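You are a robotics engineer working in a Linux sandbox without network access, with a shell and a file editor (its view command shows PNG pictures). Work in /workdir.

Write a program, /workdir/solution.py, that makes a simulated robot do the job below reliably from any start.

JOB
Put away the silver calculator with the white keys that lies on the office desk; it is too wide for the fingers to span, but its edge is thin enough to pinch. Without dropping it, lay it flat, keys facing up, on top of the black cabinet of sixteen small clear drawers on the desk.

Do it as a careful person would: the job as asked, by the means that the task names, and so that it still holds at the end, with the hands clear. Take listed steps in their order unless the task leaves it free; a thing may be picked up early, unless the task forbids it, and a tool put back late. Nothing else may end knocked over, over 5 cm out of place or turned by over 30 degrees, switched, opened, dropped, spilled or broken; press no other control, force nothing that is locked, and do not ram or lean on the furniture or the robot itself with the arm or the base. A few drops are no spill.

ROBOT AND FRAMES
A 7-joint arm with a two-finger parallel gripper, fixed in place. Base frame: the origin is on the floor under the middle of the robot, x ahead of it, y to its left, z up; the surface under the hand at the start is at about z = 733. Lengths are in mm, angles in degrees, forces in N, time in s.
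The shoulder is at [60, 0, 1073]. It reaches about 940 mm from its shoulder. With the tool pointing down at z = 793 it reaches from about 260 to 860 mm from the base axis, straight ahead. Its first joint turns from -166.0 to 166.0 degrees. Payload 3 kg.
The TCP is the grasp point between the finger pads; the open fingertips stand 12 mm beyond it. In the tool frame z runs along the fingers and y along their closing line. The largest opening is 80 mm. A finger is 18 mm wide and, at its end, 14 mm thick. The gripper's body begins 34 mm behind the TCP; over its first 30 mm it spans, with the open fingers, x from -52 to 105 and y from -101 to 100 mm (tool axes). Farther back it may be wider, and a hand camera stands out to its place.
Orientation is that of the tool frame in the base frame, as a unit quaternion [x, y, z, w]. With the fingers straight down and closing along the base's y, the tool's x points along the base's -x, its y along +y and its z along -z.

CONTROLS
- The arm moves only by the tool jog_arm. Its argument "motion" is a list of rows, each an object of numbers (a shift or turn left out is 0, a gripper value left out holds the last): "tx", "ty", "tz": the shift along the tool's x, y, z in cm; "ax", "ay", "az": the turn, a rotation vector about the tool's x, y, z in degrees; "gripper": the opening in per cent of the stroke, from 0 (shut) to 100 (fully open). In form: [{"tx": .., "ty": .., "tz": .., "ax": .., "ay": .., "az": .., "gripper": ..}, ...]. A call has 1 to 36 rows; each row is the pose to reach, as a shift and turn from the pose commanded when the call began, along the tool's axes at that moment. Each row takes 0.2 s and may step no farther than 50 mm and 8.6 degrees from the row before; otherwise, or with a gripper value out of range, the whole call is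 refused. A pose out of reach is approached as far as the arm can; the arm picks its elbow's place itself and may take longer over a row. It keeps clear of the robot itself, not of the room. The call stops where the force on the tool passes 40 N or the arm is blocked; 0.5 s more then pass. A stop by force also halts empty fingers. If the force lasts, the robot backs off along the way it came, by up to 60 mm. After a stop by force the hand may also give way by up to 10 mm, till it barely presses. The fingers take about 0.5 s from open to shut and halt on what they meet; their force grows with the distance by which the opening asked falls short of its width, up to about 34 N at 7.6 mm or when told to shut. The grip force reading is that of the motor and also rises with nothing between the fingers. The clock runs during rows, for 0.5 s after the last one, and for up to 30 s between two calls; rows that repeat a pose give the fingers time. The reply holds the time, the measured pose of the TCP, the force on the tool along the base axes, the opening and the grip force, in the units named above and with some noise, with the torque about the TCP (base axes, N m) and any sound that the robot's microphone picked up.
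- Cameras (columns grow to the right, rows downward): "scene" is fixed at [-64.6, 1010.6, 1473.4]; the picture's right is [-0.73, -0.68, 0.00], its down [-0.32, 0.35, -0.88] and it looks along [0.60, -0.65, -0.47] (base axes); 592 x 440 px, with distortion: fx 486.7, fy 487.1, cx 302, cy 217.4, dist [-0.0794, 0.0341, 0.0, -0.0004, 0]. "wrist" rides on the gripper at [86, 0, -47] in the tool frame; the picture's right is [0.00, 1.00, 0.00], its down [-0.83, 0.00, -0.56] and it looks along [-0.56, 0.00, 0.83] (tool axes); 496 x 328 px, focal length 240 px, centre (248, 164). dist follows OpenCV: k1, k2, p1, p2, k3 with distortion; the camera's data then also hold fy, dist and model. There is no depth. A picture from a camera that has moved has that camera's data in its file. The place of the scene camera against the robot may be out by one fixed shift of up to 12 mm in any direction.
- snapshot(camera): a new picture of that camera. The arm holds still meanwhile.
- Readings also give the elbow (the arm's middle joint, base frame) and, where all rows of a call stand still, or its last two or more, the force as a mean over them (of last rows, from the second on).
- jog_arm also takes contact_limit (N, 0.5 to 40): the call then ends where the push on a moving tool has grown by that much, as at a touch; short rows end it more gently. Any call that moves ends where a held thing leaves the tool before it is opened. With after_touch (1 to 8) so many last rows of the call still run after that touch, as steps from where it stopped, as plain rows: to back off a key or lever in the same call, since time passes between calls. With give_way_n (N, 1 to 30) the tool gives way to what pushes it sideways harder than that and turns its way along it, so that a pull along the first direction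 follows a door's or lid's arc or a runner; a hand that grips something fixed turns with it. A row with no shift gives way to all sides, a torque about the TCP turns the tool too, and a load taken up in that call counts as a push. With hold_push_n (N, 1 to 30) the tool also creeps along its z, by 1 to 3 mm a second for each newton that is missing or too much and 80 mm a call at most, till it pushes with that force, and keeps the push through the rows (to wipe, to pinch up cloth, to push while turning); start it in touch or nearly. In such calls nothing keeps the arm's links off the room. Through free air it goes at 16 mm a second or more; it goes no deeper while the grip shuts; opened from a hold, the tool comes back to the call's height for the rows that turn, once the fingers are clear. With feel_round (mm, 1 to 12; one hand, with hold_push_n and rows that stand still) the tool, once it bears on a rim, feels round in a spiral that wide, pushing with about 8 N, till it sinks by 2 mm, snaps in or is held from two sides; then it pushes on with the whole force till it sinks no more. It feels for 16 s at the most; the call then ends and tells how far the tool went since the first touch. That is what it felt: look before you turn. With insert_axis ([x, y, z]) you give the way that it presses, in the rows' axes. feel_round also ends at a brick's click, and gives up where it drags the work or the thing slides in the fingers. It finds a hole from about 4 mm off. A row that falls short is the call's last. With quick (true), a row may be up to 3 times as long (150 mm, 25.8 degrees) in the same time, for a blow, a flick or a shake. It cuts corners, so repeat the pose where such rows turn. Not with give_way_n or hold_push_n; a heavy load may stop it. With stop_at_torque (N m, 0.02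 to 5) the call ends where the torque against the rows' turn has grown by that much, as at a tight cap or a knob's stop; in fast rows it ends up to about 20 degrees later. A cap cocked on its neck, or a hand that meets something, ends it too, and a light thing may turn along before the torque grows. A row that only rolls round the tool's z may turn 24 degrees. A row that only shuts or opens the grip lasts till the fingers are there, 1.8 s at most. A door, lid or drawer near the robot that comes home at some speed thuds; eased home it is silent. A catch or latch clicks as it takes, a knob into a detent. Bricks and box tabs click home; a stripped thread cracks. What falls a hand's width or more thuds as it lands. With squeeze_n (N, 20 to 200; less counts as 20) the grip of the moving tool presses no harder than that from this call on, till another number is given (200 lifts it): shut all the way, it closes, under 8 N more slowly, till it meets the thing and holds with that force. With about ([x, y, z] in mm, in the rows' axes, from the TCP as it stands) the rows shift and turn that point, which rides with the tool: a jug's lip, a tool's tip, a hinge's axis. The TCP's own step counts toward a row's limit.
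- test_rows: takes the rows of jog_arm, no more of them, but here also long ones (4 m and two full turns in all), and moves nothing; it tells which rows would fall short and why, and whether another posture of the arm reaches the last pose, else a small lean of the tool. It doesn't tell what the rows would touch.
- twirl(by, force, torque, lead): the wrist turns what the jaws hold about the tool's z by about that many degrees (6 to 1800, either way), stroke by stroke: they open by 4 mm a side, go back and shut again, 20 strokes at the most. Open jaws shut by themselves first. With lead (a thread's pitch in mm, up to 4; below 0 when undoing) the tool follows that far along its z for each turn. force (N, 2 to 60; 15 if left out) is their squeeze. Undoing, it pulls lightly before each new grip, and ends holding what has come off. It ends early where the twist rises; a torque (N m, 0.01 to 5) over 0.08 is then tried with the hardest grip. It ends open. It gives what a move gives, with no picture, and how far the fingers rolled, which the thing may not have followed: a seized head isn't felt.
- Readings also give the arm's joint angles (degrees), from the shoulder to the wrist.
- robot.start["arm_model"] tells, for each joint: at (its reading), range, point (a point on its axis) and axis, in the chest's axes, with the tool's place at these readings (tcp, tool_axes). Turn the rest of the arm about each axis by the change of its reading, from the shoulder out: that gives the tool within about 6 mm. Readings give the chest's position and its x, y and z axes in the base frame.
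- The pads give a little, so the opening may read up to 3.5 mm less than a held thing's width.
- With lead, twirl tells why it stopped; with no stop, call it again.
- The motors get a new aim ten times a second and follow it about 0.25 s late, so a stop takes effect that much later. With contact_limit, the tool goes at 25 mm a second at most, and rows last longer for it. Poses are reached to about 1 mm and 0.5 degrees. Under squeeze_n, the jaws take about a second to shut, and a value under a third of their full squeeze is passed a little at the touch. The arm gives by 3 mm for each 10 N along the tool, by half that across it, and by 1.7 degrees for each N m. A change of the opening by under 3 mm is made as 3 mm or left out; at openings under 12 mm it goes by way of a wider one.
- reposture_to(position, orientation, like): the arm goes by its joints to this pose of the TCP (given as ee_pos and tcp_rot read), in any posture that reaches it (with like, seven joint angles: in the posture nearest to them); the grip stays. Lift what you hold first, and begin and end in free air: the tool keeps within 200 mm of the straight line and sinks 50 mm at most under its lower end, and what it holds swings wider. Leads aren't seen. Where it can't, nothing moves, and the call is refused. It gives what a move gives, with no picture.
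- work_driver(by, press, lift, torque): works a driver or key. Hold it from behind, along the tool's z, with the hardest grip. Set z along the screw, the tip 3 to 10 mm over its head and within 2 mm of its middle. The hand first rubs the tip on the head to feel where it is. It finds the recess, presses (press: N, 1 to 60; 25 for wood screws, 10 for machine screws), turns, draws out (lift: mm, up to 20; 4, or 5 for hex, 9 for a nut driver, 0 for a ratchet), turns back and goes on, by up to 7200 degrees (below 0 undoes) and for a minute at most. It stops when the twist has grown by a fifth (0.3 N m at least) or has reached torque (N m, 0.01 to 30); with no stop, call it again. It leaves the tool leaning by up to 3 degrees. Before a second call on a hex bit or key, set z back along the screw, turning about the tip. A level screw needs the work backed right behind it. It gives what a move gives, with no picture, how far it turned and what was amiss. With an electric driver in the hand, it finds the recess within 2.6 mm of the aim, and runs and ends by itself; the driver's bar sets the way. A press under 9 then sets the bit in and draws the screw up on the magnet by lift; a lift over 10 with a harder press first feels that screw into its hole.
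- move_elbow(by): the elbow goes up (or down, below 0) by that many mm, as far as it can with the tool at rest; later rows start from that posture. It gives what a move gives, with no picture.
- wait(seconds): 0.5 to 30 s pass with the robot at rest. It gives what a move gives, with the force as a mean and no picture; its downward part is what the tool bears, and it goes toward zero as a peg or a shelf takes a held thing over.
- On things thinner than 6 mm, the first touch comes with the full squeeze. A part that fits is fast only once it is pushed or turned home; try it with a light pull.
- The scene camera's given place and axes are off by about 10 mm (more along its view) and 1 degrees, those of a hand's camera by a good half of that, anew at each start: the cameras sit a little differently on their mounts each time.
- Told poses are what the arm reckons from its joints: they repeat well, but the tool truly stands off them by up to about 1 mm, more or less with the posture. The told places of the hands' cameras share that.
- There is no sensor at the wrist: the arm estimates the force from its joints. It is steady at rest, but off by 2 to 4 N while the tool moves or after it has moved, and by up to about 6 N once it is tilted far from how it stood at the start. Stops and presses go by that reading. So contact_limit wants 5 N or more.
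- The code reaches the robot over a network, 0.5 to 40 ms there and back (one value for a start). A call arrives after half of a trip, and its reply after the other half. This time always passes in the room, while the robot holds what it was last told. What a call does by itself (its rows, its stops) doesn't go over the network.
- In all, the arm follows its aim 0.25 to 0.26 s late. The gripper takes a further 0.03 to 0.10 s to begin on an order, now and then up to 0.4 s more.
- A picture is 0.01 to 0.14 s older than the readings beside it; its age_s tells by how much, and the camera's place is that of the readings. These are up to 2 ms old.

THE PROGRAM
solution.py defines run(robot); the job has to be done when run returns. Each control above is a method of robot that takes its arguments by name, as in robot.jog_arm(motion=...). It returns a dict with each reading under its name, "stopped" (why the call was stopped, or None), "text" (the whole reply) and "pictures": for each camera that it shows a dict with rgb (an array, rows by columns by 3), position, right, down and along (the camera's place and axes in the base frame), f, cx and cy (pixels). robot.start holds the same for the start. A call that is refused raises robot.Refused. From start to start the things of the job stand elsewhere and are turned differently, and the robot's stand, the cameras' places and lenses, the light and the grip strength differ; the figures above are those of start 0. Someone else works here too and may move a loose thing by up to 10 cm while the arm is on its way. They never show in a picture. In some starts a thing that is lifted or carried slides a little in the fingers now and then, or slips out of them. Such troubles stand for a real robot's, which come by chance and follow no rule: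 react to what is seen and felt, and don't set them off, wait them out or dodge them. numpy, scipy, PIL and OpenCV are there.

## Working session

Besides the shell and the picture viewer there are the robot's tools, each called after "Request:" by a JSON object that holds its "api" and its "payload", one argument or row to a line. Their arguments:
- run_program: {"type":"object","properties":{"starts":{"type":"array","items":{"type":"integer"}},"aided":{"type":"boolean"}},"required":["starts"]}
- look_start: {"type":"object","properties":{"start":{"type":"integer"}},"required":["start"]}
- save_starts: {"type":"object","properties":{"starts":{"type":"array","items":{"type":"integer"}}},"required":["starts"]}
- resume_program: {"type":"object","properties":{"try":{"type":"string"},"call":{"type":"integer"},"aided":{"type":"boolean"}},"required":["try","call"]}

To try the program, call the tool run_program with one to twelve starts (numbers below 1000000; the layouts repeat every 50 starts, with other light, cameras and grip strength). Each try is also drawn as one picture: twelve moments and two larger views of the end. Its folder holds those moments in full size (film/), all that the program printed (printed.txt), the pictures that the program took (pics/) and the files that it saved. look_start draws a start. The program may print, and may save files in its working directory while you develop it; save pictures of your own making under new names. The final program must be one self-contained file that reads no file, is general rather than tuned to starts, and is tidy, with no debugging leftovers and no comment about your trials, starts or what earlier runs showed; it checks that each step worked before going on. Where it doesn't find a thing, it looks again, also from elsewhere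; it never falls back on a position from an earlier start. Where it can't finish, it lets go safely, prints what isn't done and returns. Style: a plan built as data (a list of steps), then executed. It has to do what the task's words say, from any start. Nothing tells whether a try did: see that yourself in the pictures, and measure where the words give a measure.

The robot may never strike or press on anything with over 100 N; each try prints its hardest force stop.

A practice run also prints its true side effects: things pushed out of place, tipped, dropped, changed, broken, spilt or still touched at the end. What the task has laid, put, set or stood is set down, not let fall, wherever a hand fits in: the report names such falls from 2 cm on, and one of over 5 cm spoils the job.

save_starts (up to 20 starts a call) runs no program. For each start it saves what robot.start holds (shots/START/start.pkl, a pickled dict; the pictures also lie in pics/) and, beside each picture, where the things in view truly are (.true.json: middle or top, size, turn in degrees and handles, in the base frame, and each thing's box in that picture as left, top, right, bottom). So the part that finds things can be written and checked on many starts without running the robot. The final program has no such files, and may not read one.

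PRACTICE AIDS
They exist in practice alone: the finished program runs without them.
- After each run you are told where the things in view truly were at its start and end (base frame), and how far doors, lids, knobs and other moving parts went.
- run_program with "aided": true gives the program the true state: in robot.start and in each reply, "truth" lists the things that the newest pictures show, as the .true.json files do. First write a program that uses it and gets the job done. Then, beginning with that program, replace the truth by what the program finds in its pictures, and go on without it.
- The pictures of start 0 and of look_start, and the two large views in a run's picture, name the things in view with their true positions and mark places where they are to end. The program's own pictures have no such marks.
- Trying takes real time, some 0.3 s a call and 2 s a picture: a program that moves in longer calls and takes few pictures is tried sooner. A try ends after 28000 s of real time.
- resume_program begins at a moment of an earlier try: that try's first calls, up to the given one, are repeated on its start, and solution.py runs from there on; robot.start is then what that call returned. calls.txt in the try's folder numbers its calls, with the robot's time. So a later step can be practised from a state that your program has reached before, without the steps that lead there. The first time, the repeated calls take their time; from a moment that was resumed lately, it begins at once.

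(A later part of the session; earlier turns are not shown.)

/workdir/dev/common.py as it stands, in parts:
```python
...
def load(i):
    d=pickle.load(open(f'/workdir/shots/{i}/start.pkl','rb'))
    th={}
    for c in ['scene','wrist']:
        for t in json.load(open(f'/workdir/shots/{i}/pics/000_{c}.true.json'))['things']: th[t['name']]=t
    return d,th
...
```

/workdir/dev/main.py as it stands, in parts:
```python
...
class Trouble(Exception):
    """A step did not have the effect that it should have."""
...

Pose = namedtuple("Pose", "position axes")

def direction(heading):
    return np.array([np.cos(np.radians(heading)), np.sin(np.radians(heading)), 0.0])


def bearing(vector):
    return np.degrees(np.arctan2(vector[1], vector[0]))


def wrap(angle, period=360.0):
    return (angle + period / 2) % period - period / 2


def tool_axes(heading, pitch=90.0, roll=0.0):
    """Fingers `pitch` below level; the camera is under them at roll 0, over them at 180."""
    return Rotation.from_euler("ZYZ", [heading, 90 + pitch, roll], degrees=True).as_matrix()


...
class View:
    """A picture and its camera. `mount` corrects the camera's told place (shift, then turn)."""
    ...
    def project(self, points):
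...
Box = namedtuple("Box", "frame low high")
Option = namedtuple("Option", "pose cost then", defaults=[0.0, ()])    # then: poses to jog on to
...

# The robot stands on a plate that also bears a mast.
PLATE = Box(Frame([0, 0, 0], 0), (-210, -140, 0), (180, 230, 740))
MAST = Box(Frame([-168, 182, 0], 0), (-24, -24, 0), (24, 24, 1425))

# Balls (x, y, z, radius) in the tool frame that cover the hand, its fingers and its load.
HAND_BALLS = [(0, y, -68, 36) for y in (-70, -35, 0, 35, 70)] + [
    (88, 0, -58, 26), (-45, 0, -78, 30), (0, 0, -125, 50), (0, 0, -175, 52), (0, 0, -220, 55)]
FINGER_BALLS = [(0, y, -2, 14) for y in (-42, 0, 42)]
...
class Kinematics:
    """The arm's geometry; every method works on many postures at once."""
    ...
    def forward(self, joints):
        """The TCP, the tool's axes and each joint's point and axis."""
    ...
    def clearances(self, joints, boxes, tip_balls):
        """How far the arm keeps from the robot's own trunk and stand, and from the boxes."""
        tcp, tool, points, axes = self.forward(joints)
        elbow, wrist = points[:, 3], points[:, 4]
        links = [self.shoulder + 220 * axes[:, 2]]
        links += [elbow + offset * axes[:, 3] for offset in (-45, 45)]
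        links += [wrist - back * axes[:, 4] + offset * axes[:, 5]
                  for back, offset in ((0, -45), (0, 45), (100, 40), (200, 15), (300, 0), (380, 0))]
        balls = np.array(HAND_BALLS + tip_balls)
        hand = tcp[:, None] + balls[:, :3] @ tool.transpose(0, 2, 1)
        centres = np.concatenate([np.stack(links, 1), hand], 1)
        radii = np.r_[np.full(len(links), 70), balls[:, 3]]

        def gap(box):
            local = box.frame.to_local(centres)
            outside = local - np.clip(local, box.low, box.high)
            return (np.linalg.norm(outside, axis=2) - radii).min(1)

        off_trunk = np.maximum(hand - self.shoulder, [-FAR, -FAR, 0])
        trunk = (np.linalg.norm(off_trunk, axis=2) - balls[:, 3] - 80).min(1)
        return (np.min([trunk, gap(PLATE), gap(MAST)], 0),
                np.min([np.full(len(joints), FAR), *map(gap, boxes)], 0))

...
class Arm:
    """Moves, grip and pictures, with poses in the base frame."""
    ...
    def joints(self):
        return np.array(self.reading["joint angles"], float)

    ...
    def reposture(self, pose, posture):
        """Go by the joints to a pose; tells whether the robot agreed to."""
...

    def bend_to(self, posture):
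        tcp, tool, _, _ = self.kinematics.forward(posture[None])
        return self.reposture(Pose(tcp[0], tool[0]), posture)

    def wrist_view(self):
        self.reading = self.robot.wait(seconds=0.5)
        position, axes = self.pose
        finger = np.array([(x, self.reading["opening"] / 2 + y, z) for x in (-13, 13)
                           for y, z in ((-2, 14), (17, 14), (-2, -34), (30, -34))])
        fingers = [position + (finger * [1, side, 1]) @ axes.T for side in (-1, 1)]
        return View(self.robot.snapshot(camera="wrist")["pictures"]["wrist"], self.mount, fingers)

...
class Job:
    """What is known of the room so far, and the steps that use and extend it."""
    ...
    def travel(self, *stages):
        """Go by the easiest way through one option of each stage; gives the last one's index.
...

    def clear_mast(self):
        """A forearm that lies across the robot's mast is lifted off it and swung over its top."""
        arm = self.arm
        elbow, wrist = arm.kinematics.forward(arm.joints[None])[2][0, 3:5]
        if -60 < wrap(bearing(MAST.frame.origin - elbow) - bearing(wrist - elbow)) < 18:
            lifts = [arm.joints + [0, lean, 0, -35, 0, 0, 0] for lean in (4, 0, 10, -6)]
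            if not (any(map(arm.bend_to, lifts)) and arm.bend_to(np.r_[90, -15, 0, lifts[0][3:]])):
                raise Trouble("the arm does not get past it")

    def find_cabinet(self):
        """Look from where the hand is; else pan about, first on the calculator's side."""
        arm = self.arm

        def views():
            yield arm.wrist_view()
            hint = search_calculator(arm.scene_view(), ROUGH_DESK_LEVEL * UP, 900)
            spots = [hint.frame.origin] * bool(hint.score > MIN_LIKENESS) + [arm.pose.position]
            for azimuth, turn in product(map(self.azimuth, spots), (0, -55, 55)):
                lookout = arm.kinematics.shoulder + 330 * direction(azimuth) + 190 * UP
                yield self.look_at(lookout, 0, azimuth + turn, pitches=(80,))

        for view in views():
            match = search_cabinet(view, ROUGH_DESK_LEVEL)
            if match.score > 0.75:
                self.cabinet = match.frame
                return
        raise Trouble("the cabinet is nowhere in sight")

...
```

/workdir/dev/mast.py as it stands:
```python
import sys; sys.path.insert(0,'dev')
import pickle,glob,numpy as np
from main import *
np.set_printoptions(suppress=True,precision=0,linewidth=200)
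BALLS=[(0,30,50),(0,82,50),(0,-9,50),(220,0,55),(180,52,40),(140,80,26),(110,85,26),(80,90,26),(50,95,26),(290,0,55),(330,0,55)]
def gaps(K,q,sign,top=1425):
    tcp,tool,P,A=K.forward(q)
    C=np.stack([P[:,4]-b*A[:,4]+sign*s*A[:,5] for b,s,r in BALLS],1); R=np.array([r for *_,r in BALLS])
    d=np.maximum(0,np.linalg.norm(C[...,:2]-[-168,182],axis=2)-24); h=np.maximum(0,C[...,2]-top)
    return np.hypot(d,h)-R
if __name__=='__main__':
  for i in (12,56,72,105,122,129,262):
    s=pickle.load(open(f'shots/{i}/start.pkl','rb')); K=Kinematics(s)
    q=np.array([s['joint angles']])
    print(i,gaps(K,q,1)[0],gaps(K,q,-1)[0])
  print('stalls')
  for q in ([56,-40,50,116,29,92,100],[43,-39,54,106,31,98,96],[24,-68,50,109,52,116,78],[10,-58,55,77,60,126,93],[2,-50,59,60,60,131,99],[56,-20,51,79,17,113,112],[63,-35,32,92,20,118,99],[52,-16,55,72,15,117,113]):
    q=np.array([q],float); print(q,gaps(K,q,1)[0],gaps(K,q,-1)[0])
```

```bash
cd /workdir && ls runs/024_start56/film runs/024_start56/pics | head -30; python3 - <<'EOF'
import sys; sys.path.insert(0,'dev')
from mast import *
s=pickle.load(open(f'shots/56/start.pkl','rb')); K=Kinematics(s)
for q in ([79,-21,37,65,10,75,118],[79,-18,37,30,10,75,118],[76,-22,37,29,13,76,118],[46,-47,54,78,32,93,94],[46,-41,54,78,32,93,94],[56,-36,50,81,30,92,100],[56,-40,50,81,30,92,100],[44,-36,49,74,29,100,91],[87,-15,2,81,30,92,100],[87,-15,2,73,45,94,93],[88,-15,1,74,30,100,90]):
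    q=np.array([q],float); tcp,tool,P,A=K.forward(q)
    print(q[0],tcp[0],'elbow',P[0,3],'wrist',P[0,4],[int(gaps(K,q,1,top).min()) for top in (1425,1500,1550,1600,1650,1700,2000)])
EOF
cat > dev/probe_mast.py <<'EOF'

def run(robot):
    import pickle
    arm=Arm(robot); job=Job(robot); job.arm=arm
    out=[]
    for cam,target in (((330,120,1500),(-168,182,1500)),((120,-330,1500),(-168,182,1500))):
        cam=np.array(cam,float); target=np.array(target,float); h=bearing(target-cam)
        opts=[]
        for p in (-30,-60,0,30):
          for r in (0,90,180,-90):
            for dh in (-35,0,35):
                axes=tool_axes(h+dh,p,r)
                if (axes@arm.camera_axis)@direction(h)>0.9: opts.append(Option(Pose(cam-axes@arm.camera_place,axes)))
        try: job.travel(opts)
        except Trouble as e: print(e); continue
        out.append(arm.wrist_view().picture)
    pickle.dump(out,open('mast.pkl','wb'))
EOF
cat dev/main.py dev/probe_mast.py > solution.py
```

```text
runs/024_start56/film:
00_0s.png
01_10s.png
02_28s.png
03_40s.png
04_54s.png
05_71s.png
06_86s.png
07_105s.png
08_114s.png
09_123s.png
10_145s.png
11_155s.png

runs/024_start56/pics:
000_scene.json
000_scene.png
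000_wrist.json
000_wrist.png
014_wrist.json
014_wrist.png
018_wrist.json
018_wrist.png
022_wrist.json
022_wrist.png
026_wrist.json
026_wrist.png
029_wrist.json
029_wrist.png
033_wrist.json
[ 79. -21.  37.  65.  10.  75. 118.] [-265.  332. 1660.] elbow [   1.  -41. 1392.] wrist [-155.  141. 1703.] [172, 138, 103, 55, 6, -31, -31]
[ 79. -18.  37.  30.  10.  75. 118.] [-199.  133. 1859.] elbow [   5.  -25. 1394.] wrist [ -71.  -34. 1779.] [249, 228, 219, 219, 198, 176, 161]
[ 76. -22.  37.  29.  13.  76. 118.] [-211.   81. 1861.] elbow [  -2.  -43. 1391.] wrist [ -82.  -82. 1773.] [265, 248, 242, 242, 230, 211, 200]
[ 46. -47.  54.  78.  32.  93.  94.] [-359.  305. 1461.] elbow [-126.  -96. 1324.] wrist [-316.  124. 1588.] [149, 104, 81, 75, 75, 75, 75]
[ 46. -41.  54.  78.  32.  93.  94.] [-331.  335. 1467.] elbow [-107.  -76. 1343.] wrist [-278.  164. 1603.] [120, 80, 45, 28, 28, 28, 28]
[ 56. -36.  50.  81.  30.  92. 100.] [-320.  321. 1471.] elbow [ -72.  -83. 1360.] wrist [-245.  163. 1613.] [127, 72, 28, -1, -3, -3, -3]
[ 56. -40.  50.  81.  30.  92. 100.] [-335.  298. 1474.] elbow [ -83.  -99. 1349.] wrist [-266.  132. 1609.] [146, 84, 47, 27, 27, 27, 27]
[ 44. -36.  49.  74.  29. 100.  91.] [-250.  354. 1498.] elbow [ -85.  -54. 1361.] wrist [-213.  187. 1644.] [110, 85, 45, -3, -37, -37, -37]
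[ 87. -15.   2.  81.  30.  92. 100.] [ -40.  465. 1497.] elbow [  57.   -2. 1400.] wrist [  61.  315. 1631.] [184, 140, 120, 106, 104, 104, 104]
[ 87. -15.   2.  73.  45.  94.  93.] [ -87.  425. 1583.] elbow [  57.   -2. 1400.] wrist [  60.  280. 1673.] [199, 168, 147, 131, 116, 109, 108]
[ 88. -15.   1.  74.  30. 100.  90.] [ -44.  428. 1531.] elbow [  58.   -2. 1400.] wrist [  63.  285. 1668.] [199, 155, 134, 113, 102, 101, 101]
```

Request:
{"api": "run_program", "payload": {
  "starts": [7],
  "aided": true
}}

```text
start 7: the program ran to its end; ended at 8 s after 6 calls; force stops 0; side effects: none; picture: runs/025_start7/film.png
truly, at the start (base frame, mm): calculator middle [347.0, 54.0, 744.0], turned -150.0 degrees; spares cabinet top top [900.0, -4.0, 1034.0], turned -87.0 degrees
truly, at the end (base frame, mm): calculator middle [347.0, 54.0, 744.0], turned -150.0 degrees; spares cabinet top top [900.0, -4.0, 1034.0], turned -87.0 degrees
```

```bash
cd /workdir && python3 - <<'EOF'
import sys; sys.path.insert(0,'dev')
from mast import *
P=pickle.load(open('runs/025_start7/mast.pkl','rb'))
ims=[]
for p in P:
    v=View(p); im=cv2.resize(np.asarray(p['rgb'],np.uint8)[...,::-1],None,fx=2,fy=2,interpolation=cv2.INTER_CUBIC)
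    print(p['position'],np.round(p['along'],2).tolist(),np.round(p['down'],2).tolist())
    for z in range(1200,2000,100):
        u=(v.project(np.array([-168,182,z],float))*2).astype(int)
        cv2.circle(im,tuple(map(int,u)),2,(0,255,255),-1); cv2.putText(im,str(z),(int(u[0])+5,int(u[1])-5),0,0.4,(0,255,255))
    ims.append(im)
cv2.imwrite('/tmp/m.png',np.vstack(ims))
EOF
```

```text
[ 330.  120. 1500.] [-0.99, 0.14, 0.0] [-0.14, -0.99, -0.0]
[ 120. -330. 1500.] [-0.48, 0.88, 0.01] [-0.88, -0.48, -0.0]
```

View /tmp/m.png

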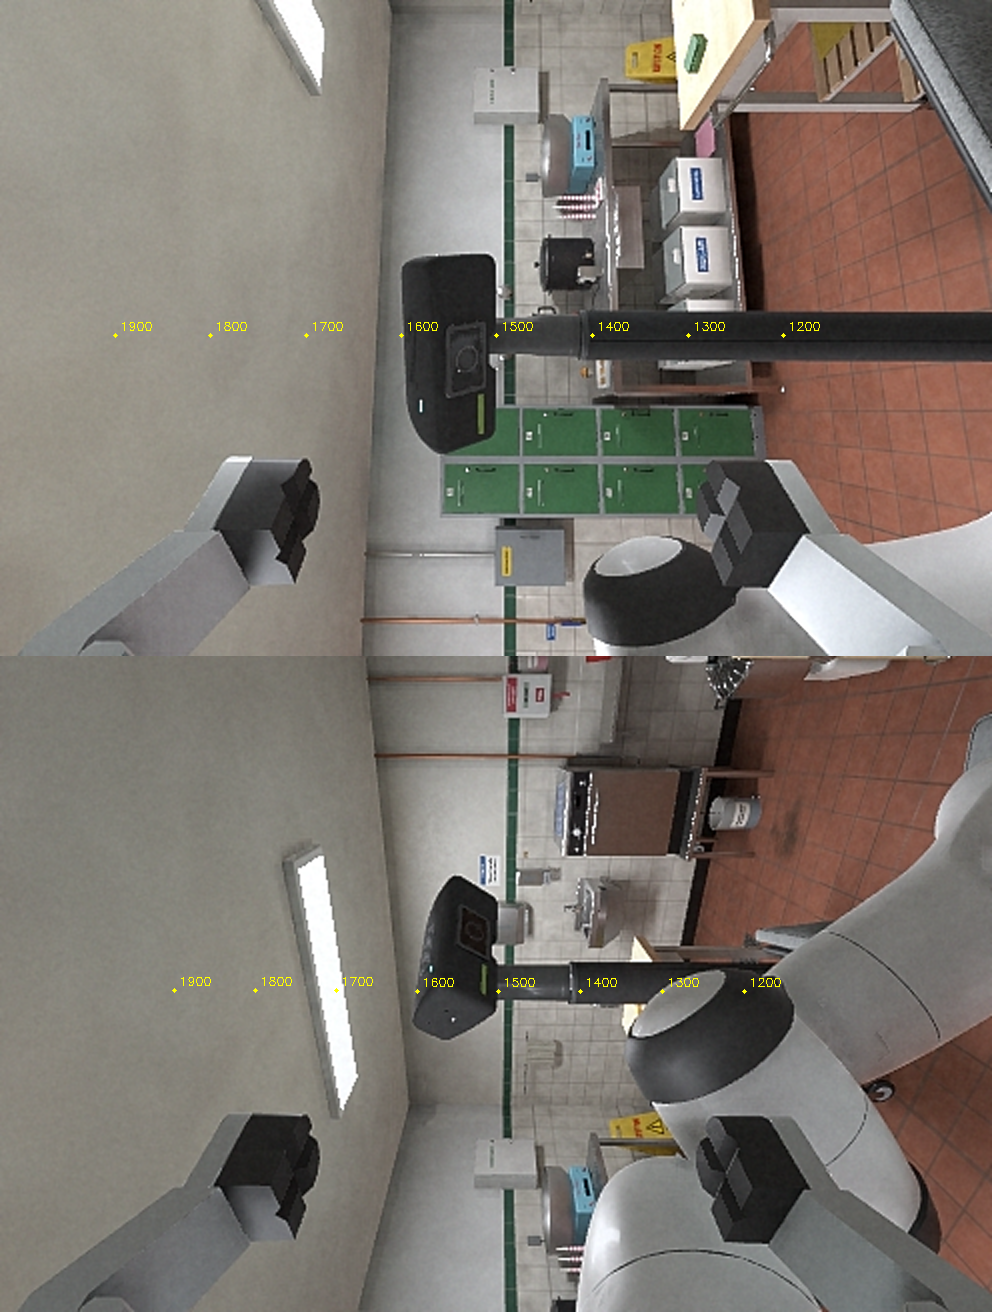

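```bash
cd /workdir && cat > dev/mast2.py <<'EOF'
import sys; sys.path.insert(0,'dev')
from mast import *
def both(K,q):
    tcp,tool,P,A=K.forward(q)
    C=np.stack([P[:,4]-b*A[:,4]+s*A[:,5] for b,s,r in BALLS],1); R=[r for *_,r in BALLS]
    B=np.array(HAND_BALLS+FINGER_BALLS); H=tcp[:,None]+B[:,:3]@tool.transpose(0,2,1)
    C=np.concatenate([C,H],1); R=np.r_[R,B[:,3]]
    r=np.linalg.norm(C[...,:2]-[-168,182],axis=2)
    mast=np.hypot(np.maximum(0,r-24),np.maximum(0,C[...,2]-1550))-R
    head=np.hypot(np.maximum(0,r-125),np.maximum(0,np.abs(C[...,2]-1550)-55))-R
    return mast.min(1),head.min(1)
if __name__=='__main__':
  for i in (12,56,72,105,122,129,262):
    s=pickle.load(open(f'shots/{i}/start.pkl','rb')); K=Kinematics(s)
    q=np.array(s['joint angles'])
    W=[q]+eval(sys.argv[1])
    print(i,q)
    for u,v in zip(W,W[1:]):
        Q=np.linspace(u,v,9); T=K.forward(Q)[0]
        line=np.linalg.norm(np.cross(T-T[0],(T[-1]-T[0])/np.linalg.norm(T[-1]-T[0])),axis=1).max()
        print('   ',*both(K,Q),T[-1],round(line),T.min(0).round())
EOF
python3 dev/mast2.py "[q+[0,0,30,-8,0,0,0], np.r_[q[:2],q[2]+30,40,q[4:]], np.r_[70,-20,0,30,q[4:]], np.r_[70,-5,0,100,0,80,q[6]]]"
```

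```text
12 [ 35. -42.  68. 100.  38.  97. 102.]
    [ 21.  32.  44.  58.  71.  86. 100. 114. 128.] [ 14.  32.  44.  54.  65.  77.  90. 104. 118.] [-469.  243. 1096.] 19 [-469.  243. 1096.]
    [128. 141. 154. 166. 178. 190. 202. 211. 219.] [118. 112. 109. 108. 110. 114. 120. 127. 135.] [-623.   26. 1394.] 46 [-623.   26. 1096.]
    [219. 216. 211. 209. 188. 177. 186. 209. 240.] [135. 118. 110. 108.  74.  80. 105. 125. 144.] [ -21.  170. 1823.] 101 [-623.   26. 1394.]
    [240. 223. 197. 179. 171. 174. 187. 198. 199.] [144. 112.  85.  68.  60.  71.  86.  97.  99.] [ 248.  517. 1245.] 135 [ -21.  170. 1245.]
56 [ 46. -41.  54. 113.  32.  93.  94.]
    [ 18.  26.  32.  41.  52.  64.  78.  92. 106.] [ 9. 20. 31. 39. 48. 57. 69. 81. 95.] [-386.  274. 1112.] 17 [-386.  274. 1112.]
    [106. 124. 142. 160. 179. 197. 215. 234. 251.] [ 95.  87.  85.  88.  96. 108. 122. 138. 154.] [-582.    2. 1488.] 73 [-582.    2. 1112.]
    [251. 241. 232. 203. 183. 183. 198. 223. 248.] [154. 140. 131.  88.  79.  97. 118. 135. 140.] [   4.  175. 1834.] 84 [-582.    2. 1488.]
    [248. 218. 194. 177. 170. 174. 187. 198. 198.] [140. 107.  81.  65.  59.  71.  86.  97.  99.] [ 248.  517. 1245.] 133 [   4.  175. 1245.]
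72 [ 31. -48.  68. 107.  44.  94.  93.]
    [ 16.  27.  40.  53.  66.  79.  93. 107. 120.] [ 58.  73.  83.  94. 105. 118. 131. 143. 154.] [-429.  286. 1026.] 18 [-429.  286. 1026.]
    [120. 137. 153. 168. 183. 197. 207. 217. 225.] [154. 151. 147. 144. 144. 146. 150. 157. 164.] [-663.   39. 1334.] 61 [-663.   39. 1026.]
    [225. 228. 225. 222. 208. 191. 196. 216. 244.] [164. 140. 126. 121.  93.  88. 110. 131. 148.] [ -38.  162. 1836.] 123 [-663.   39. 1334.]
    [244. 227. 200. 181. 172. 174. 187. 198. 199.] [148. 116.  88.  69.  62.  72.  86.  97.  99.] [ 248.  517. 1245.] 142 [ -38.  162. 1245.]
105 [ 55. -40.  50. 116.  29.  92.  99.]
    [ 20.  20.  27.  39.  56.  75.  95. 113. 127.] [10. 19. 26. 34. 44. 55. 68. 81. 96.] [-388.  237. 1123.] 17 [-388.  237. 1123.]
    [127. 145. 164. 184. 203. 223. 243. 262. 281.] [ 96.  91.  93. 101. 113. 128. 145. 163. 182.] [-555.  -65. 1528.] 81 [-562.  -65. 1123.]
    [281. 266. 253. 217. 196. 193. 205. 228. 246.] [182. 165. 143. 103.  91. 105. 124. 140. 138.] [  15.  175. 1838.] 83 [-555.  -65. 1528.]
    [246. 217. 192. 176. 169. 173. 187. 198. 199.] [138. 105.  80.  64.  58.  71.  86.  97.  99.] [ 248.  517. 1245.] 133 [  15.  175. 1245.]
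122 [ 56. -40.  50. 116.  30.  92. 100.]
    [ 17.  18.  27.  40.  58.  77.  98. 118. 132.] [ 12.  20.  28.  37.  47.  58.  71.  85. 100.] [-393.  229. 1121.] 17 [-393.  229. 1121.]
    [132. 150. 169. 189. 208. 228. 247. 267. 285.] [100.  96.  98. 106. 118. 133. 150. 168. 186.] [-556.  -77. 1527.] 82 [-564.  -77. 1121.]
    [285. 269. 256. 222. 199. 195. 206. 228. 247.] [186. 168. 150. 108.  94. 106. 125. 140. 138.] [  14.  175. 1840.] 84 [-556.  -77. 1527.]
    [247. 217. 192. 176. 169. 173. 187. 198. 199.] [138. 106.  80.  64.  58.  71.  86.  97.  99.] [ 248.  517. 1245.] 133 [  14.  175. 1245.]
129 [ 44. -41.  49. 109.  30. 100.  90.]
    [ 6. 19. 28. 33. 41. 51. 63. 76. 90.] [-36. -27. -16.  -4.   9.  25.  41.  53.  65.] [-357.  296. 1163.] 17 [-357.  296. 1163.]
    [ 90. 107. 125. 144. 162. 181. 200. 219. 238.] [ 65.  59.  58.  64.  74.  88. 104. 121. 139.] [-543.   52. 1500.] 62 [-543.   52. 1163.]
    [238. 230. 202. 174. 164. 169. 189. 216. 246.] [139. 129.  90.  60.  65.  87. 106. 123. 138.] [   9.  179. 1809.] 74 [-543.   52. 1500.]
    [246. 217. 192. 176. 169. 173. 187. 197. 198.] [138. 106.  80.  64.  58.  71.  86.  97.  99.] [ 248.  517. 1245.] 127 [   9.  179. 1245.]
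262 [ 46. -40.  55. 112.  32.  94.  96.]
    [ 19.  24.  31.  41.  52.  65.  78.  93. 107.] [ 6. 17. 28. 36. 44. 54. 65. 77. 91.] [-395.  269. 1117.] 18 [-395.  269. 1117.]
    [107. 124. 142. 159. 177. 194. 212. 230. 247.] [ 91.  84.  81.  84.  92. 104. 117. 133. 149.] [-578.    3. 1492.] 70 [-579.    3. 1117.]
    [247. 236. 228. 200. 181. 181. 196. 222. 248.] [149. 135. 127.  85.  77.  96. 118. 134. 140.] [   5.  175. 1833.] 83 [-578.    3. 1492.]
    [248. 218. 193. 177. 170. 173. 187. 197. 198.] [140. 107.  81.  65.  58.  71.  86.  97.  99.] [ 248.  517. 1245.] 133 [   5.  175. 1245.]
```

```bash
cd /workdir && python3 - <<'EOF'
import sys; sys.path.insert(0,'dev')
from mast2 import *
S=[pickle.load(open(f'shots/{i}/start.pkl','rb')) for i in (12,56,72,105,122,129,262)]
K=Kinematics(S[0]); Q0=np.array([s['joint angles'] for s in S])
res=[]
t=np.linspace(0,1,9)
for d in product((-10,-5,0,5,10),(-15,-10,-5,0,5),(0,10,20,30),(-15,-25,-35,-45)):
    D=np.r_[d,0,0,0]; Q=(Q0[:,None]+t[None,:,None]*D).reshape(-1,7)
    m,h=(a.reshape(7,9) for a in both(K,Q)); z=K.forward(Q)[0].reshape(7,9,3)
    sc=min((np.minimum(m,70)-m[:,:1]*(1-t)-60*t)[:,1:].min(),(np.minimum(h,70)-np.minimum(h[:,:1],20)*(1-t)-60*t)[:,1:].min())
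    res.append((round(sc,1),d,int(z[...,2].min()),int(z[...,0].min())))
for r in sorted([r for r in res if r[2]>1120],reverse=True)[:8]: print(r)
EOF
python3 dev/mast2.py "[q+[0,-5,20,-30,0,0,0], np.r_[70,-30,0,30,0,70,q[6]], np.r_[70,-20,0,110,0,90,q[6]]]"
```

```text
(np.float64(-44.7), (10, -10, 30, -45), 1133, -649)
(np.float64(-46.5), (10, 5, 30, -25), 1145, -566)
(np.float64(-47.7), (5, 5, 30, -25), 1145, -555)
(np.float64(-47.9), (0, 5, 30, -25), 1145, -539)
(np.float64(-49.4), (5, -10, 30, -45), 1133, -643)
(np.float64(-49.7), (10, 5, 30, -35), 1186, -598)
(np.float64(-49.7), (10, 0, 30, -35), 1167, -605)
(np.float64(-49.7), (10, -5, 30, -35), 1129, -612)
12 [ 35. -42.  68. 100.  38.  97. 102.]
    [ 21.  39.  58.  78.  97. 116. 135. 154. 172.] [ 14.  15.  22.  35.  50.  64.  79.  95. 111.] [-542.  233. 1255.] 25 [-542.  233. 1232.]
    [172. 171. 171. 149. 139. 174. 231. 268. 284.] [111.  85.  63.  42.  37.  96. 146. 165. 178.] [  59.   -4. 1925.] 161 [-542.   -4. 1255.]
    [284. 251. 217. 188. 165. 154. 155. 167. 175.] [178. 139. 103.  73.  52.  45.  53.  66.  75.] [ 211.  415. 1274.] 173 [  59.   -4. 1274.]
56 [ 46. -41.  54. 113.  32.  93.  94.]
    [ 18.  33.  40.  51.  68.  90. 115. 138. 157.] [  9.  -1. -10. -17. -17.  -4.  18.  44.  71.] [-460.  269. 1296.] 27 [-460.  269. 1229.]
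    [157. 136. 122.  87. 112. 169. 235. 267. 284.] [ 71.  34.   7. -26.  45. 103. 142. 162. 178.] [  58.   -4. 1925.] 147 [-460.   -4. 1296.]
    [284. 251. 217. 188. 165. 154. 155. 167. 175.] [178. 139. 103.  73.  52.  45.  53.  66.  74.] [ 211.  415. 1274.] 173 [  58.   -4. 1274.]
72 [ 31. -48.  68. 107.  44.  94.  93.]
    [ 16.  35.  54.  73.  92. 111. 130. 148. 166.] [ 58.  60.  65.  76.  86.  98. 112. 127. 142.] [-526.  288. 1180.] 25 [-526.  288. 1180.]
    [166. 168. 171. 149. 130. 167. 229. 270. 284.] [142. 103.  70.  47.  23.  89. 143. 167. 179.] [  58.   -5. 1925.] 182 [-526.   -5. 1180.]
    [284. 252. 217. 188. 166. 154. 155. 167. 175.] [179. 139. 103.  73.  52.  45.  53.  66.  74.] [ 211.  415. 1274.] 173 [  58.   -5. 1274.]
105 [ 55. -40.  50. 116.  29.  92.  99.]
    [ 20.  13.  17.  31.  52.  78. 107. 136. 167.] [ 10.  -2. -13. -22. -30. -19.   6.  36.  66.] [-457.  227. 1316.] 27 [-457.  227. 1227.]
    [167. 133. 116.  86. 114. 171. 236. 268. 284.] [ 66.  31.   4. -20.  48. 105. 144. 163. 179.] [  58.   -5. 1925.] 148 [-457.   -5. 1316.]
    [284. 252. 217. 188. 166. 154. 155. 167. 175.] [179. 139. 103.  73.  52.  45.  53.  66.  74.] [ 211.  415. 1274.] 173 [  58.   -5. 1274.]
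122 [ 56. -40.  50. 116.  30.  92. 100.]
    [ 17.  12.  18.  33.  56.  82. 111. 141. 172.] [ 12.   0. -11. -20. -26. -14.  12.  41.  71.] [-462.  219. 1313.] 27 [-462.  219. 1225.]
    [172. 138. 118.  90. 115. 171. 235. 268. 284.] [ 71.  36.   8. -21.  48. 104. 145. 163. 179.] [  58.   -5. 1925.] 150 [-462.   -5. 1313.]
    [284. 252. 217. 188. 166. 154. 155. 167. 175.] [179. 139. 103.  73.  52.  45.  53.  66.  74.] [ 211.  415. 1274.] 173 [  58.   -5. 1274.]
129 [ 44. -41.  49. 109.  30. 100.  90.]
    [  6.  28.  22.  26.  40.  61.  87. 115. 144.] [-36. -47. -50. -50. -50. -40. -14.  14.  43.] [-420.  280. 1344.] 26 [-420.  280. 1275.]
    [144. 118.  86.  75. 117. 178. 243. 268. 284.] [ 43.  12. -15.  -9.  55. 107. 145. 163. 178.] [  58.   -4. 1925.] 127 [-420.   -4. 1344.]
    [284. 251. 217. 187. 165. 154. 155. 167. 174.] [178. 139. 103.  73.  52.  45.  53.  66.  74.] [ 211.  415. 1274.] 173 [  58.   -4. 1274.]
262 [ 46. -40.  55. 112.  32.  94.  96.]
    [ 19.  32.  43.  54.  72.  94. 118. 138. 157.] [  6.  -4. -13. -20. -18.  -3.  20.  45.  73.] [-466.  263. 1301.] 27 [-466.  263. 1232.]
    [157. 137. 123.  90. 113. 169. 234. 266. 284.] [ 73.  36.   9. -23.  46. 103. 142. 162. 178.] [  58.   -4. 1925.] 147 [-466.   -4. 1301.]
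    [284. 251. 217. 188. 165. 154. 155. 167. 174.] [178. 139. 103.  73.  52.  45.  53.  66.  74.] [ 211.  415. 1274.] 173 [  58.   -4. 1274.]
```

```bash
cd /workdir && python3 dev/mast2.py "[q+[0,5,28,-8,0,20,0], q+[0,10,28,-55,0,0,0], np.r_[70,-25,10,30,0,100,q[6]], np.r_[60,-15,0,105,0,90,q[6]]]"; python3 dev/mast2.py "[q+[0,5,28,-8,0,20,0], np.r_[55,-35,80,45,20,100,q[6]], np.r_[70,-25,0,30,0,100,q[6]], np.r_[60,-15,0,105,0,90,q[6]]]" | head -15
```

```text
12 [ 35. -42.  68. 100.  38.  97. 102.]
    [21. 28. 36. 45. 55. 65. 76. 86. 97.] [14. 29. 39. 44. 50. 56. 63. 70. 78.] [-411.  197. 1131.] 22 [-411.  197. 1131.]
    [ 97. 105. 112. 119. 126. 133. 140. 148. 156.] [78. 66. 57. 49. 45. 44. 45. 50. 56.] [-566.  103. 1462.] 44 [-566.  103. 1131.]
    [156. 158. 165. 154. 135. 141. 167. 206. 246.] [ 56.  57.  64.  40.  34.  65.  92. 114. 139.] [  29.  128. 1813.] 90 [-566.  103. 1462.]
    [246. 210. 176. 154. 146. 155. 174. 197. 210.] [139.  96.  61.  39.  32.  48.  73.  96. 109.] [ 295.  407. 1275.] 126 [  29.  128. 1275.]
56 [ 46. -41.  54. 113.  32.  93.  94.]
    [18. 23. 25. 30. 36. 44. 54. 64. 74.] [ 9. 19. 28. 33. 38. 44. 50. 56. 63.] [-334.  222. 1130.] 19 [-334.  222. 1130.]
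    [ 74.  83.  91. 100. 109. 117. 127. 136. 146.] [63. 50. 39. 31. 26. 26. 30. 36. 45.] [-518.  171. 1463.] 45 [-518.  171. 1130.]
    [146. 148. 133. 106. 107. 131. 167. 211. 246.] [ 45.  37.  26.  -1.  37.  68.  93. 116. 139.] [  29.  128. 1813.] 86 [-518.  128. 1463.]
    [246. 210. 176. 154. 146. 155. 174. 197. 210.] [139.  96.  61.  39.  32.  48.  73.  96. 109.] [ 295.  407. 1275.] 126 [  29.  128. 1275.]
72 [ 31. -48.  68. 107.  44.  94.  93.]
    [16. 24. 32. 41. 51. 61. 72. 83. 93.] [ 58.  70.  77.  84.  90.  98. 105. 111. 117.] [-387.  229. 1064.] 22 [-387.  229. 1064.]
    [ 93. 103. 112. 120. 128. 136. 144. 151. 159.] [117. 109.  97.  88.  80.  74.  70.  69.  70.] [-600.  152. 1375.] 45 [-600.  152. 1064.]
    [159. 159. 164. 156. 129. 135. 165. 208. 246.] [ 70.  61.  63.  47.  21.  57.  89. 115. 139.] [  29.  127. 1813.] 103 [-600.  127. 1375.]
    [246. 210. 177. 154. 146. 155. 174. 197. 210.] [139.  96.  62.  39.  32.  48.  73.  96. 109.] [ 295.  407. 1275.] 126 [  29.  127. 1275.]
105 [ 55. -40.  50. 116.  29.  92.  99.]
    [20. 22. 28. 38. 51. 66. 74. 84. 94.] [10. 17. 22. 27. 33. 39. 46. 54. 63.] [-331.  190. 1134.] 19 [-331.  190. 1134.]
    [ 94. 102. 110. 119. 127. 136. 145. 155. 164.] [63. 52. 44. 39. 38. 40. 46. 54. 63.] [-511.  136. 1474.] 45 [-511.  136. 1134.]
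    [164. 158. 135. 108. 109. 132. 167. 209. 246.] [ 63.  43.  26.   3.  39.  69.  93. 116. 139.] [  29.  127. 1813.] 93 [-511.  127. 1474.]
    [246. 211. 177. 154. 146. 155. 174. 197. 210.] [139.  96.  62.  39.  32.  48.  73.  96. 109.] [ 295.  407. 1275.] 126 [  29.  127. 1275.]
122 [ 56. -40.  50. 116.  30.  92. 100.]
    [17. 20. 27. 39. 52. 68. 79. 89. 99.] [12. 19. 24. 29. 35. 42. 49. 57. 66.] [-336.  183. 1132.] 19 [-336.  183. 1132.]
    [ 99. 107. 115. 124. 132. 141. 150. 159. 169.] [66. 56. 48. 44. 43. 45. 51. 58. 68.] [-516.  126. 1471.] 45 [-516.  126. 1132.]
    [169. 161. 140. 112. 110. 132. 167. 208. 246.] [ 68.  46.  33.   3.  38.  69.  93. 116. 139.] [  29.  127. 1813.] 95 [-516.  126. 1471.]
    [246. 210. 177. 154. 146. 155. 174. 197. 210.] [139.  96.  62.  39.  32.  48.  73.  96. 109.] [ 295.  407. 1275.] 126 [  29.  127. 1275.]
129 [ 44. -41.  49. 109.  30. 100.  90.]
    [ 6. 14. 22. 23. 26. 32. 39. 47. 56.] [-36. -27. -17.  -7.   3.  15.  25.  30.  36.] [-305.  243. 1178.] 19 [-305.  243. 1178.]
    [ 56.  65.  75.  85.  95. 105. 116. 127. 139.] [36. 22. 11.  5.  4.  7. 16. 25. 36.] [-470.  196. 1496.] 42 [-470.  196. 1178.]
    [139. 136. 104.  94. 109. 137. 174. 216. 246.] [ 36.  34. -10.  11.  44.  72.  95. 119. 139.] [  29.  128. 1813.] 68 [-470.  128. 1496.]
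    [246. 210. 176. 154. 146. 155. 174. 197. 210.] [139.  96.  61.  39.  32.  48.  73.  96. 109.] [ 295.  407. 1275.] 126 [  29.  128. 1275.]
262 [ 46. -40.  55. 112.  32.  94.  96.]
    [19. 21. 24. 29. 36. 44. 54. 64. 74.] [ 6. 16. 25. 30. 35. 40. 46. 52. 59.] [-341.  218. 1135.] 20 [-341.  218. 1135.]
    [ 74.  83.  91.  99. 108. 116. 125. 135. 145.] [59. 45. 34. 27. 23. 23. 27. 34. 44.] [-517.  165. 1473.] 45 [-517.  165. 1135.]
    [145. 147. 134. 108. 108. 132. 167. 210. 246.] [ 44.  38.  26.   2.  38.  69.  93. 116. 139.] [  29.  128. 1813.] 86 [-517.  128. 1473.]
    [246. 210. 176. 154. 146. 155. 174. 197. 210.] [139.  96.  61.  39.  32.  48.  73.  96. 109.] [ 295.  407. 1275.] 126 [  29.  128. 1275.]
12 [ 35. -42.  68. 100.  38.  97. 102.]
    [21. 28. 36. 45. 55. 65. 76. 86. 97.] [14. 29. 39. 44. 50. 56. 63. 70. 78.] [-411.  197. 1131.] 22 [-411.  197. 1131.]
    [ 97. 113. 129. 146. 164. 182. 201. 220. 240.] [ 78.  68.  63.  65.  73.  86. 102. 120. 139.] [-508.   31. 1517.] 52 [-514.   31. 1131.]
    [240. 226. 184. 152. 146. 171. 205. 246. 253.] [139. 112.  72.  45.  62.  88. 112. 139. 143.] [  99.  108. 1815.] 100 [-508.   31. 1517.]
    [253. 222. 195. 177. 170. 175. 186. 203. 210.] [143. 108.  80.  62.  56.  68.  85. 102. 109.] [ 295.  407. 1275.] 120 [  99.  108. 1275.]
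56 [ 46. -41.  54. 113.  32.  93.  94.]
    [18. 23. 25. 30. 36. 44. 54. 64. 74.] [ 9. 19. 28. 33. 38. 44. 50. 56. 63.] [-334.  222. 1130.] 19 [-334.  222. 1130.]
    [ 74.  94. 114. 134. 155. 176. 197. 218. 240.] [ 63.  51.  47.  52.  63.  79.  97. 118. 139.] [-508.   31. 1517.] 67 [-508.   31. 1130.]
    [240. 221. 177. 149. 145. 172. 208. 246. 253.] [139. 115.  64.  43.  64.  89. 114. 139. 143.] [  99.  108. 1815.] 100 [-508.   31. 1517.]
    [253. 222. 195. 177. 170. 175. 186. 203. 210.] [143. 108.  80.  62.  56.  68.  85. 102. 109.] [ 295.  407. 1275.] 120 [  99.  108. 1275.]
72 [ 31. -48.  68. 107.  44.  94.  93.]
    [16. 24. 32. 41. 51. 61. 72. 83. 93.] [ 58.  70.  77.  84.  90.  98. 105. 111. 117.] [-387.  229. 1064.] 22 [-387.  229. 1064.]
    [ 93. 111. 129. 147. 165. 183. 202. 221. 240.] [117. 103.  90.  83.  84.  92. 105. 121. 139.] [-508.   31. 1517.] 66 [-520.   31. 1064.]
    [240. 220. 177. 149. 145. 172. 209. 246. 253.] [139. 116.  63.  43.  64.  89. 114. 139. 143.] [  99.  108. 1815.] 100 [-508.   31. 1517.]
    [253. 223. 195. 177. 170. 175. 186. 203. 210.] [143. 108.  80.  62.  56.  68.  85. 102. 109.] [ 295.  407. 1275.] 120 [  99.  108. 1275.]
```

```bash
cd /workdir && python3 dev/mast2.py "[q+[0,3,30,-10,0,0,0], [55,-35,80,45,20,100,90], [70,-28,0,30,0,100,60], [65,-15,0,110,0,80,0]]" | awk 'NR%5!=0 && NR%5!=4 || NR<6'; python3 - <<'EOF'
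s=open('dev/main.py').read()
def rep(a,b):
    global s
    assert s.count(a)==1,a
    s=s.replace(a,b)
rep('''# The robot stands on a plate that also bears a mast.
''','''# The robot stands on a plate that also bears a mast with a head.
''')
rep('''(24, 24, 1425))
''','''(24, 24, 1500))
HEAD = Box(MAST.frame, (-100, -100, 1500), (100, 100, 1605))

# From behind the mast the arm leans out from under the head, then passes over it by these postures.
LEAN_OFF_MAST = (0, 3, 30, -10, 0, 0, 0)
OVER_THE_MAST = [(55, -35, 80, 45, 20, 100, 90), (70, -28, 0, 30, 0, 100, 60),
                 (65, -15, 0, 110, 0, 80, 0)]
''')
rep('''gap(PLATE), gap(MAST)]''','''gap(PLATE), gap(MAST), gap(HEAD)]''')
rep('''    def bend_to(self, posture):
        tcp, tool, _, _ = self.kinematics.forward(posture[None])
        return self.reposture(Pose(tcp[0], tool[0]), posture)

''','')
i=s.index('    def clear_mast(self):'); j=s.index('    def find_cabinet(self):')
s=s[:i]+'''    def clear_mast(self):
        """An arm that stands behind the robot's mast is brought to its free side."""
        arm = self.arm
        elbow, wrist = arm.kinematics.forward(arm.joints[None])[2][0, 3:5]
        if -60 < wrap(bearing(MAST.frame.origin - elbow) - bearing(wrist - elbow)) < 18:
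            postures = np.array([arm.joints + LEAN_OFF_MAST, *OVER_THE_MAST])
            tcps, tools, _, _ = arm.kinematics.forward(postures)
            arrived = list(map(arm.reposture, map(Pose, tcps, tools), postures))
            if not arrived[-1]:
                raise Trouble("the arm does not get past it")

'''+s[j:]
open('dev/main.py','w').write(s)
EOF
awk 'length>100{print FILENAME": "FNR}' dev/main.py; (cat dev/main.py; echo 'del PLAN[2:]'; cat dev/wrap.py) > solution.py
```

```text
12 [ 35. -42.  68. 100.  38.  97. 102.]
    [ 21.  30.  41.  53.  66.  79.  92. 105. 118.] [14. 30. 41. 48. 56. 65. 75. 85. 96.] [-478.  241. 1123.] 20 [-478.  241. 1123.]
    [118. 131. 145. 159. 174. 190. 206. 223. 240.] [ 96.  86.  80.  80.  85.  94. 107. 122. 139.] [-508.   31. 1517.] 47 [-536.   31. 1123.]
    [240. 216. 173. 151. 152. 182. 216. 244. 271.] [139. 112.  59.  45.  71. 100. 133. 155. 164.] [  86.   72. 1820.] 101 [-508.   31. 1517.]
    [271. 236. 203. 177. 164. 165. 177. 192. 205.] [164. 122.  88.  63.  51.  60.  76.  91. 105.] [ 269.  447. 1250.] 139 [  86.   72. 1250.]
56 [ 46. -41.  54. 113.  32.  93.  94.]
    [18. 25. 29. 37. 46. 57. 69. 82. 96.] [ 9. 18. 29. 35. 41. 48. 57. 66. 76.] [-395.  275. 1130.] 18 [-395.  275. 1130.]
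    [ 96. 113. 130. 148. 166. 184. 202. 221. 240.] [ 76.  67.  63.  66.  75.  88. 103. 121. 139.] [-508.   31. 1517.] 60 [-517.   31. 1130.]
72 [ 31. -48.  68. 107.  44.  94.  93.]
    [ 16.  26.  37.  49.  61.  74.  87. 100. 113.] [ 58.  71.  79.  87.  96. 106. 117. 126. 134.] [-443.  283. 1050.] 19 [-443.  283. 1050.]
    [113. 129. 145. 160. 176. 191. 207. 224. 240.] [134. 120. 106.  98.  96. 101. 110. 124. 139.] [-508.   31. 1517.] 66 [-542.   31. 1050.]
105 [ 55. -40.  50. 116.  29.  92.  99.]
    [ 20.  21.  28.  41.  56.  75.  90. 102. 115.] [10. 17. 23. 30. 37. 46. 55. 66. 78.] [-397.  238. 1139.] 18 [-397.  238. 1139.]
    [115. 130. 145. 160. 176. 191. 207. 224. 240.] [ 78.  71.  70.  74.  82.  94. 108. 123. 139.] [-508.   31. 1517.] 57 [-514.   31. 1139.]
122 [ 56. -40.  50. 116.  30.  92. 100.]
    [ 17.  19.  28.  41.  58.  77.  95. 107. 121.] [12. 19. 25. 32. 40. 49. 59. 70. 82.] [-402.  230. 1136.] 18 [-402.  230. 1136.]
    [121. 134. 149. 163. 178. 193. 209. 224. 240.] [ 82.  75.  74.  77.  85.  96. 109. 124. 139.] [-508.   31. 1517.] 56 [-515.   31. 1136.]
129 [ 44. -41.  49. 109.  30. 100.  90.]
    [ 6. 17. 25. 29. 36. 44. 54. 66. 78.] [-36. -28. -18.  -8.   3.  17.  30.  38.  47.] [-364.  299. 1180.] 18 [-364.  299. 1180.]
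    [ 78.  98. 119. 139. 159. 180. 200. 220. 240.] [ 47.  42.  43.  52.  65.  82. 100. 120. 139.] [-508.   31. 1517.] 56 [-510.   31. 1180.]
262 [ 46. -40.  55. 112.  32.  94.  96.]
    [19. 23. 29. 36. 46. 57. 70. 83. 96.] [ 6. 15. 25. 32. 38. 45. 53. 62. 72.] [-404.  269. 1136.] 18 [-404.  269. 1136.]
    [ 96. 113. 130. 148. 165. 184. 202. 221. 240.] [ 72.  63.  61.  64.  74.  87. 103. 120. 139.] [-508.   31. 1517.] 57 [-517.   31. 1136.]
```

Request:
{"api": "run_program", "payload": {
  "starts": [12,56,72,105,122,129,262],
  "aided": true
}}

```text
start 12: the program ran to its end; ended at 11 s after 6 calls; force stops 0; side effects: none; picture: runs/026_start12/film.png
truly, at the start (base frame, mm): calculator middle [-8.0, 509.0, 733.0], turned 19.0 degrees; spares cabinet top top [55.0, 891.0, 1023.0], turned 2.0 degrees; bill lamp switch middle [-204.0, 481.0, 869.0], turned to -25.0 degrees (shut -25.0, open 25.0)
truly, at the end (base frame, mm): calculator middle [-8.0, 509.0, 733.0], turned 19.0 degrees; spares cabinet top top [55.0, 891.0, 1023.0], turned 2.0 degrees
truly, parts that move: bill lamp switch turns from -25 (shut) to 25 (open) degrees: -25 at the start, -25 to -25 on the way, -25 at the end; desk phone zero key slides from 0 (shut) to 2 (open) mm: -0 at the start, -0 to -0 on the way, -0 at the end; desk phone nine key slides from 0 (shut) to 2 (open) mm: -0 at the start, -0 to -0 on the way, -0 at the end
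The calculator lies flat, keys up, on top of the cabinet.

start 56: the program ran to its end; ended at 11 s after 6 calls; force stops 0; side effects: none; picture: runs/026_start56/film.png
truly, at the start (base frame, mm): calculator middle [186.0, 477.0, 741.0], turned 70.0 degrees; spares cabinet top top [189.0, 872.0, 1031.0], turned -6.0 degrees; bill lamp switch middle [-125.0, 503.0, 877.0], turned to -25.0 degrees (shut -25.0, open 25.0)
truly, at the end (base frame, mm): calculator middle [186.0, 477.0, 741.0], turned 70.0 degrees; spares cabinet top top [189.0, 872.0, 1031.0], turned -6.0 degrees
truly, parts that move: bill lamp switch turns from -25 (shut) to 25 (open) degrees: -25 at the start, -25 to -25 on the way, -25 at the end
The calculator lies flat, keys up, on top of the cabinet.

start 72: the program ran to its end; ended at 12 s after 6 calls; force stops 0; side effects: none; picture: runs/026_start72/film.png
truly, at the start (base frame, mm): calculator middle [205.0, 395.0, 736.0], turned 138.0 degrees; spares cabinet top top [62.0, 886.0, 1026.0], turned -1.0 degrees; bill lamp switch middle [-213.0, 487.0, 872.0], turned to -25.0 degrees (shut -25.0, open 25.0)
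truly, at the end (base frame, mm): calculator middle [205.0, 395.0, 736.0], turned 138.0 degrees; spares cabinet top top [62.0, 886.0, 1026.0], turned -1.0 degrees
truly, parts that move: bill lamp switch turns from -25 (shut) to 25 (open) degrees: -25 at the start, -25 to -25 on the way, -25 at the end
The calculator lies flat, keys up, on top of the cabinet.

start 105: the program ran to its end; ended at 11 s after 6 calls; force stops 0; side effects: none; picture: runs/026_start105/film.png
truly, at the start (base frame, mm): calculator middle [168.0, 340.0, 750.0], turned 100.0 degrees; spares cabinet top top [51.0, 878.0, 1040.0], turned 2.0 degrees; bill lamp switch middle [-203.0, 465.0, 886.0], turned to -25.0 degrees (shut -25.0, open 25.0)
truly, at the end (base frame, mm): calculator middle [168.0, 340.0, 750.0], turned 100.0 degrees; spares cabinet top top [51.0, 878.0, 1040.0], turned 2.0 degrees
truly, parts that move: bill lamp switch turns from -25 (shut) to 25 (open) degrees: -25 at the start, -25 to -25 on the way, -25 at the end
The calculator lies flat, keys up, on top of the cabinet.

start 122: the program ran to its end; ended at 11 s after 6 calls; force stops 0; side effects: none; picture: runs/026_start122/film.png
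truly, at the start (base frame, mm): calculator middle [205.0, 395.0, 731.0], turned 138.0 degrees; spares cabinet top top [62.0, 886.0, 1021.0], turned -1.0 degrees; bill lamp switch middle [-213.0, 487.0, 867.0], turned to -25.0 degrees (shut -25.0, open 25.0)
truly, at the end (base frame, mm): calculator middle [205.0, 395.0, 731.0], turned 138.0 degrees; spares cabinet top top [62.0, 886.0, 1021.0], turned -1.0 degrees
truly, parts that move: bill lamp switch turns from -25 (shut) to 25 (open) degrees: -25 at the start, -25 to -25 on the way, -25 at the end
The calculator lies flat, keys up, on top of the cabinet.

start 129: the program ran to its end; ended at 11 s after 6 calls; force stops 0; side effects: none; picture: runs/026_start129/film.png
truly, at the start (base frame, mm): calculator middle [97.0, 492.0, 740.0], turned -148.0 degrees; spares cabinet top top [133.0, 881.0, 1030.0], turned -2.0 degrees; bill lamp switch middle [-154.0, 490.0, 877.0], turned to -25.0 degrees (shut -25.0, open 25.0)
truly, at the end (base frame, mm): calculator middle [97.0, 492.0, 740.0], turned -148.0 degrees; spares cabinet top top [133.0, 881.0, 1030.0], turned -2.0 degrees
truly, parts that move: bill lamp switch turns from -25 (shut) to 25 (open) degrees: -25 at the start, -25 to -25 on the way, -25 at the end
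The calculator lies flat, keys up, on top of the cabinet.

start 262: the program ran to its end; ended at 12 s after 6 calls; force stops 0; side effects: none; picture: runs/026_start262/film.png
truly, at the start (base frame, mm): calculator middle [-8.0, 509.0, 738.0], turned 19.0 degrees; spares cabinet top top [55.0, 891.0, 1028.0], turned 2.0 degrees; bill lamp switch middle [-204.0, 481.0, 874.0], turned to -25.0 degrees (shut -25.0, open 25.0)
truly, at the end (base frame, mm): calculator middle [-8.0, 509.0, 738.0], turned 19.0 degrees; spares cabinet top top [55.0, 891.0, 1028.0], turned 2.0 degrees
truly, parts that move: bill lamp switch turns from -25 (shut) to 25 (open) degrees: -25 at the start, -25 to -25 on the way, -25 at the end
The calculator lies flat, keys up, on top of the cabinet.
```

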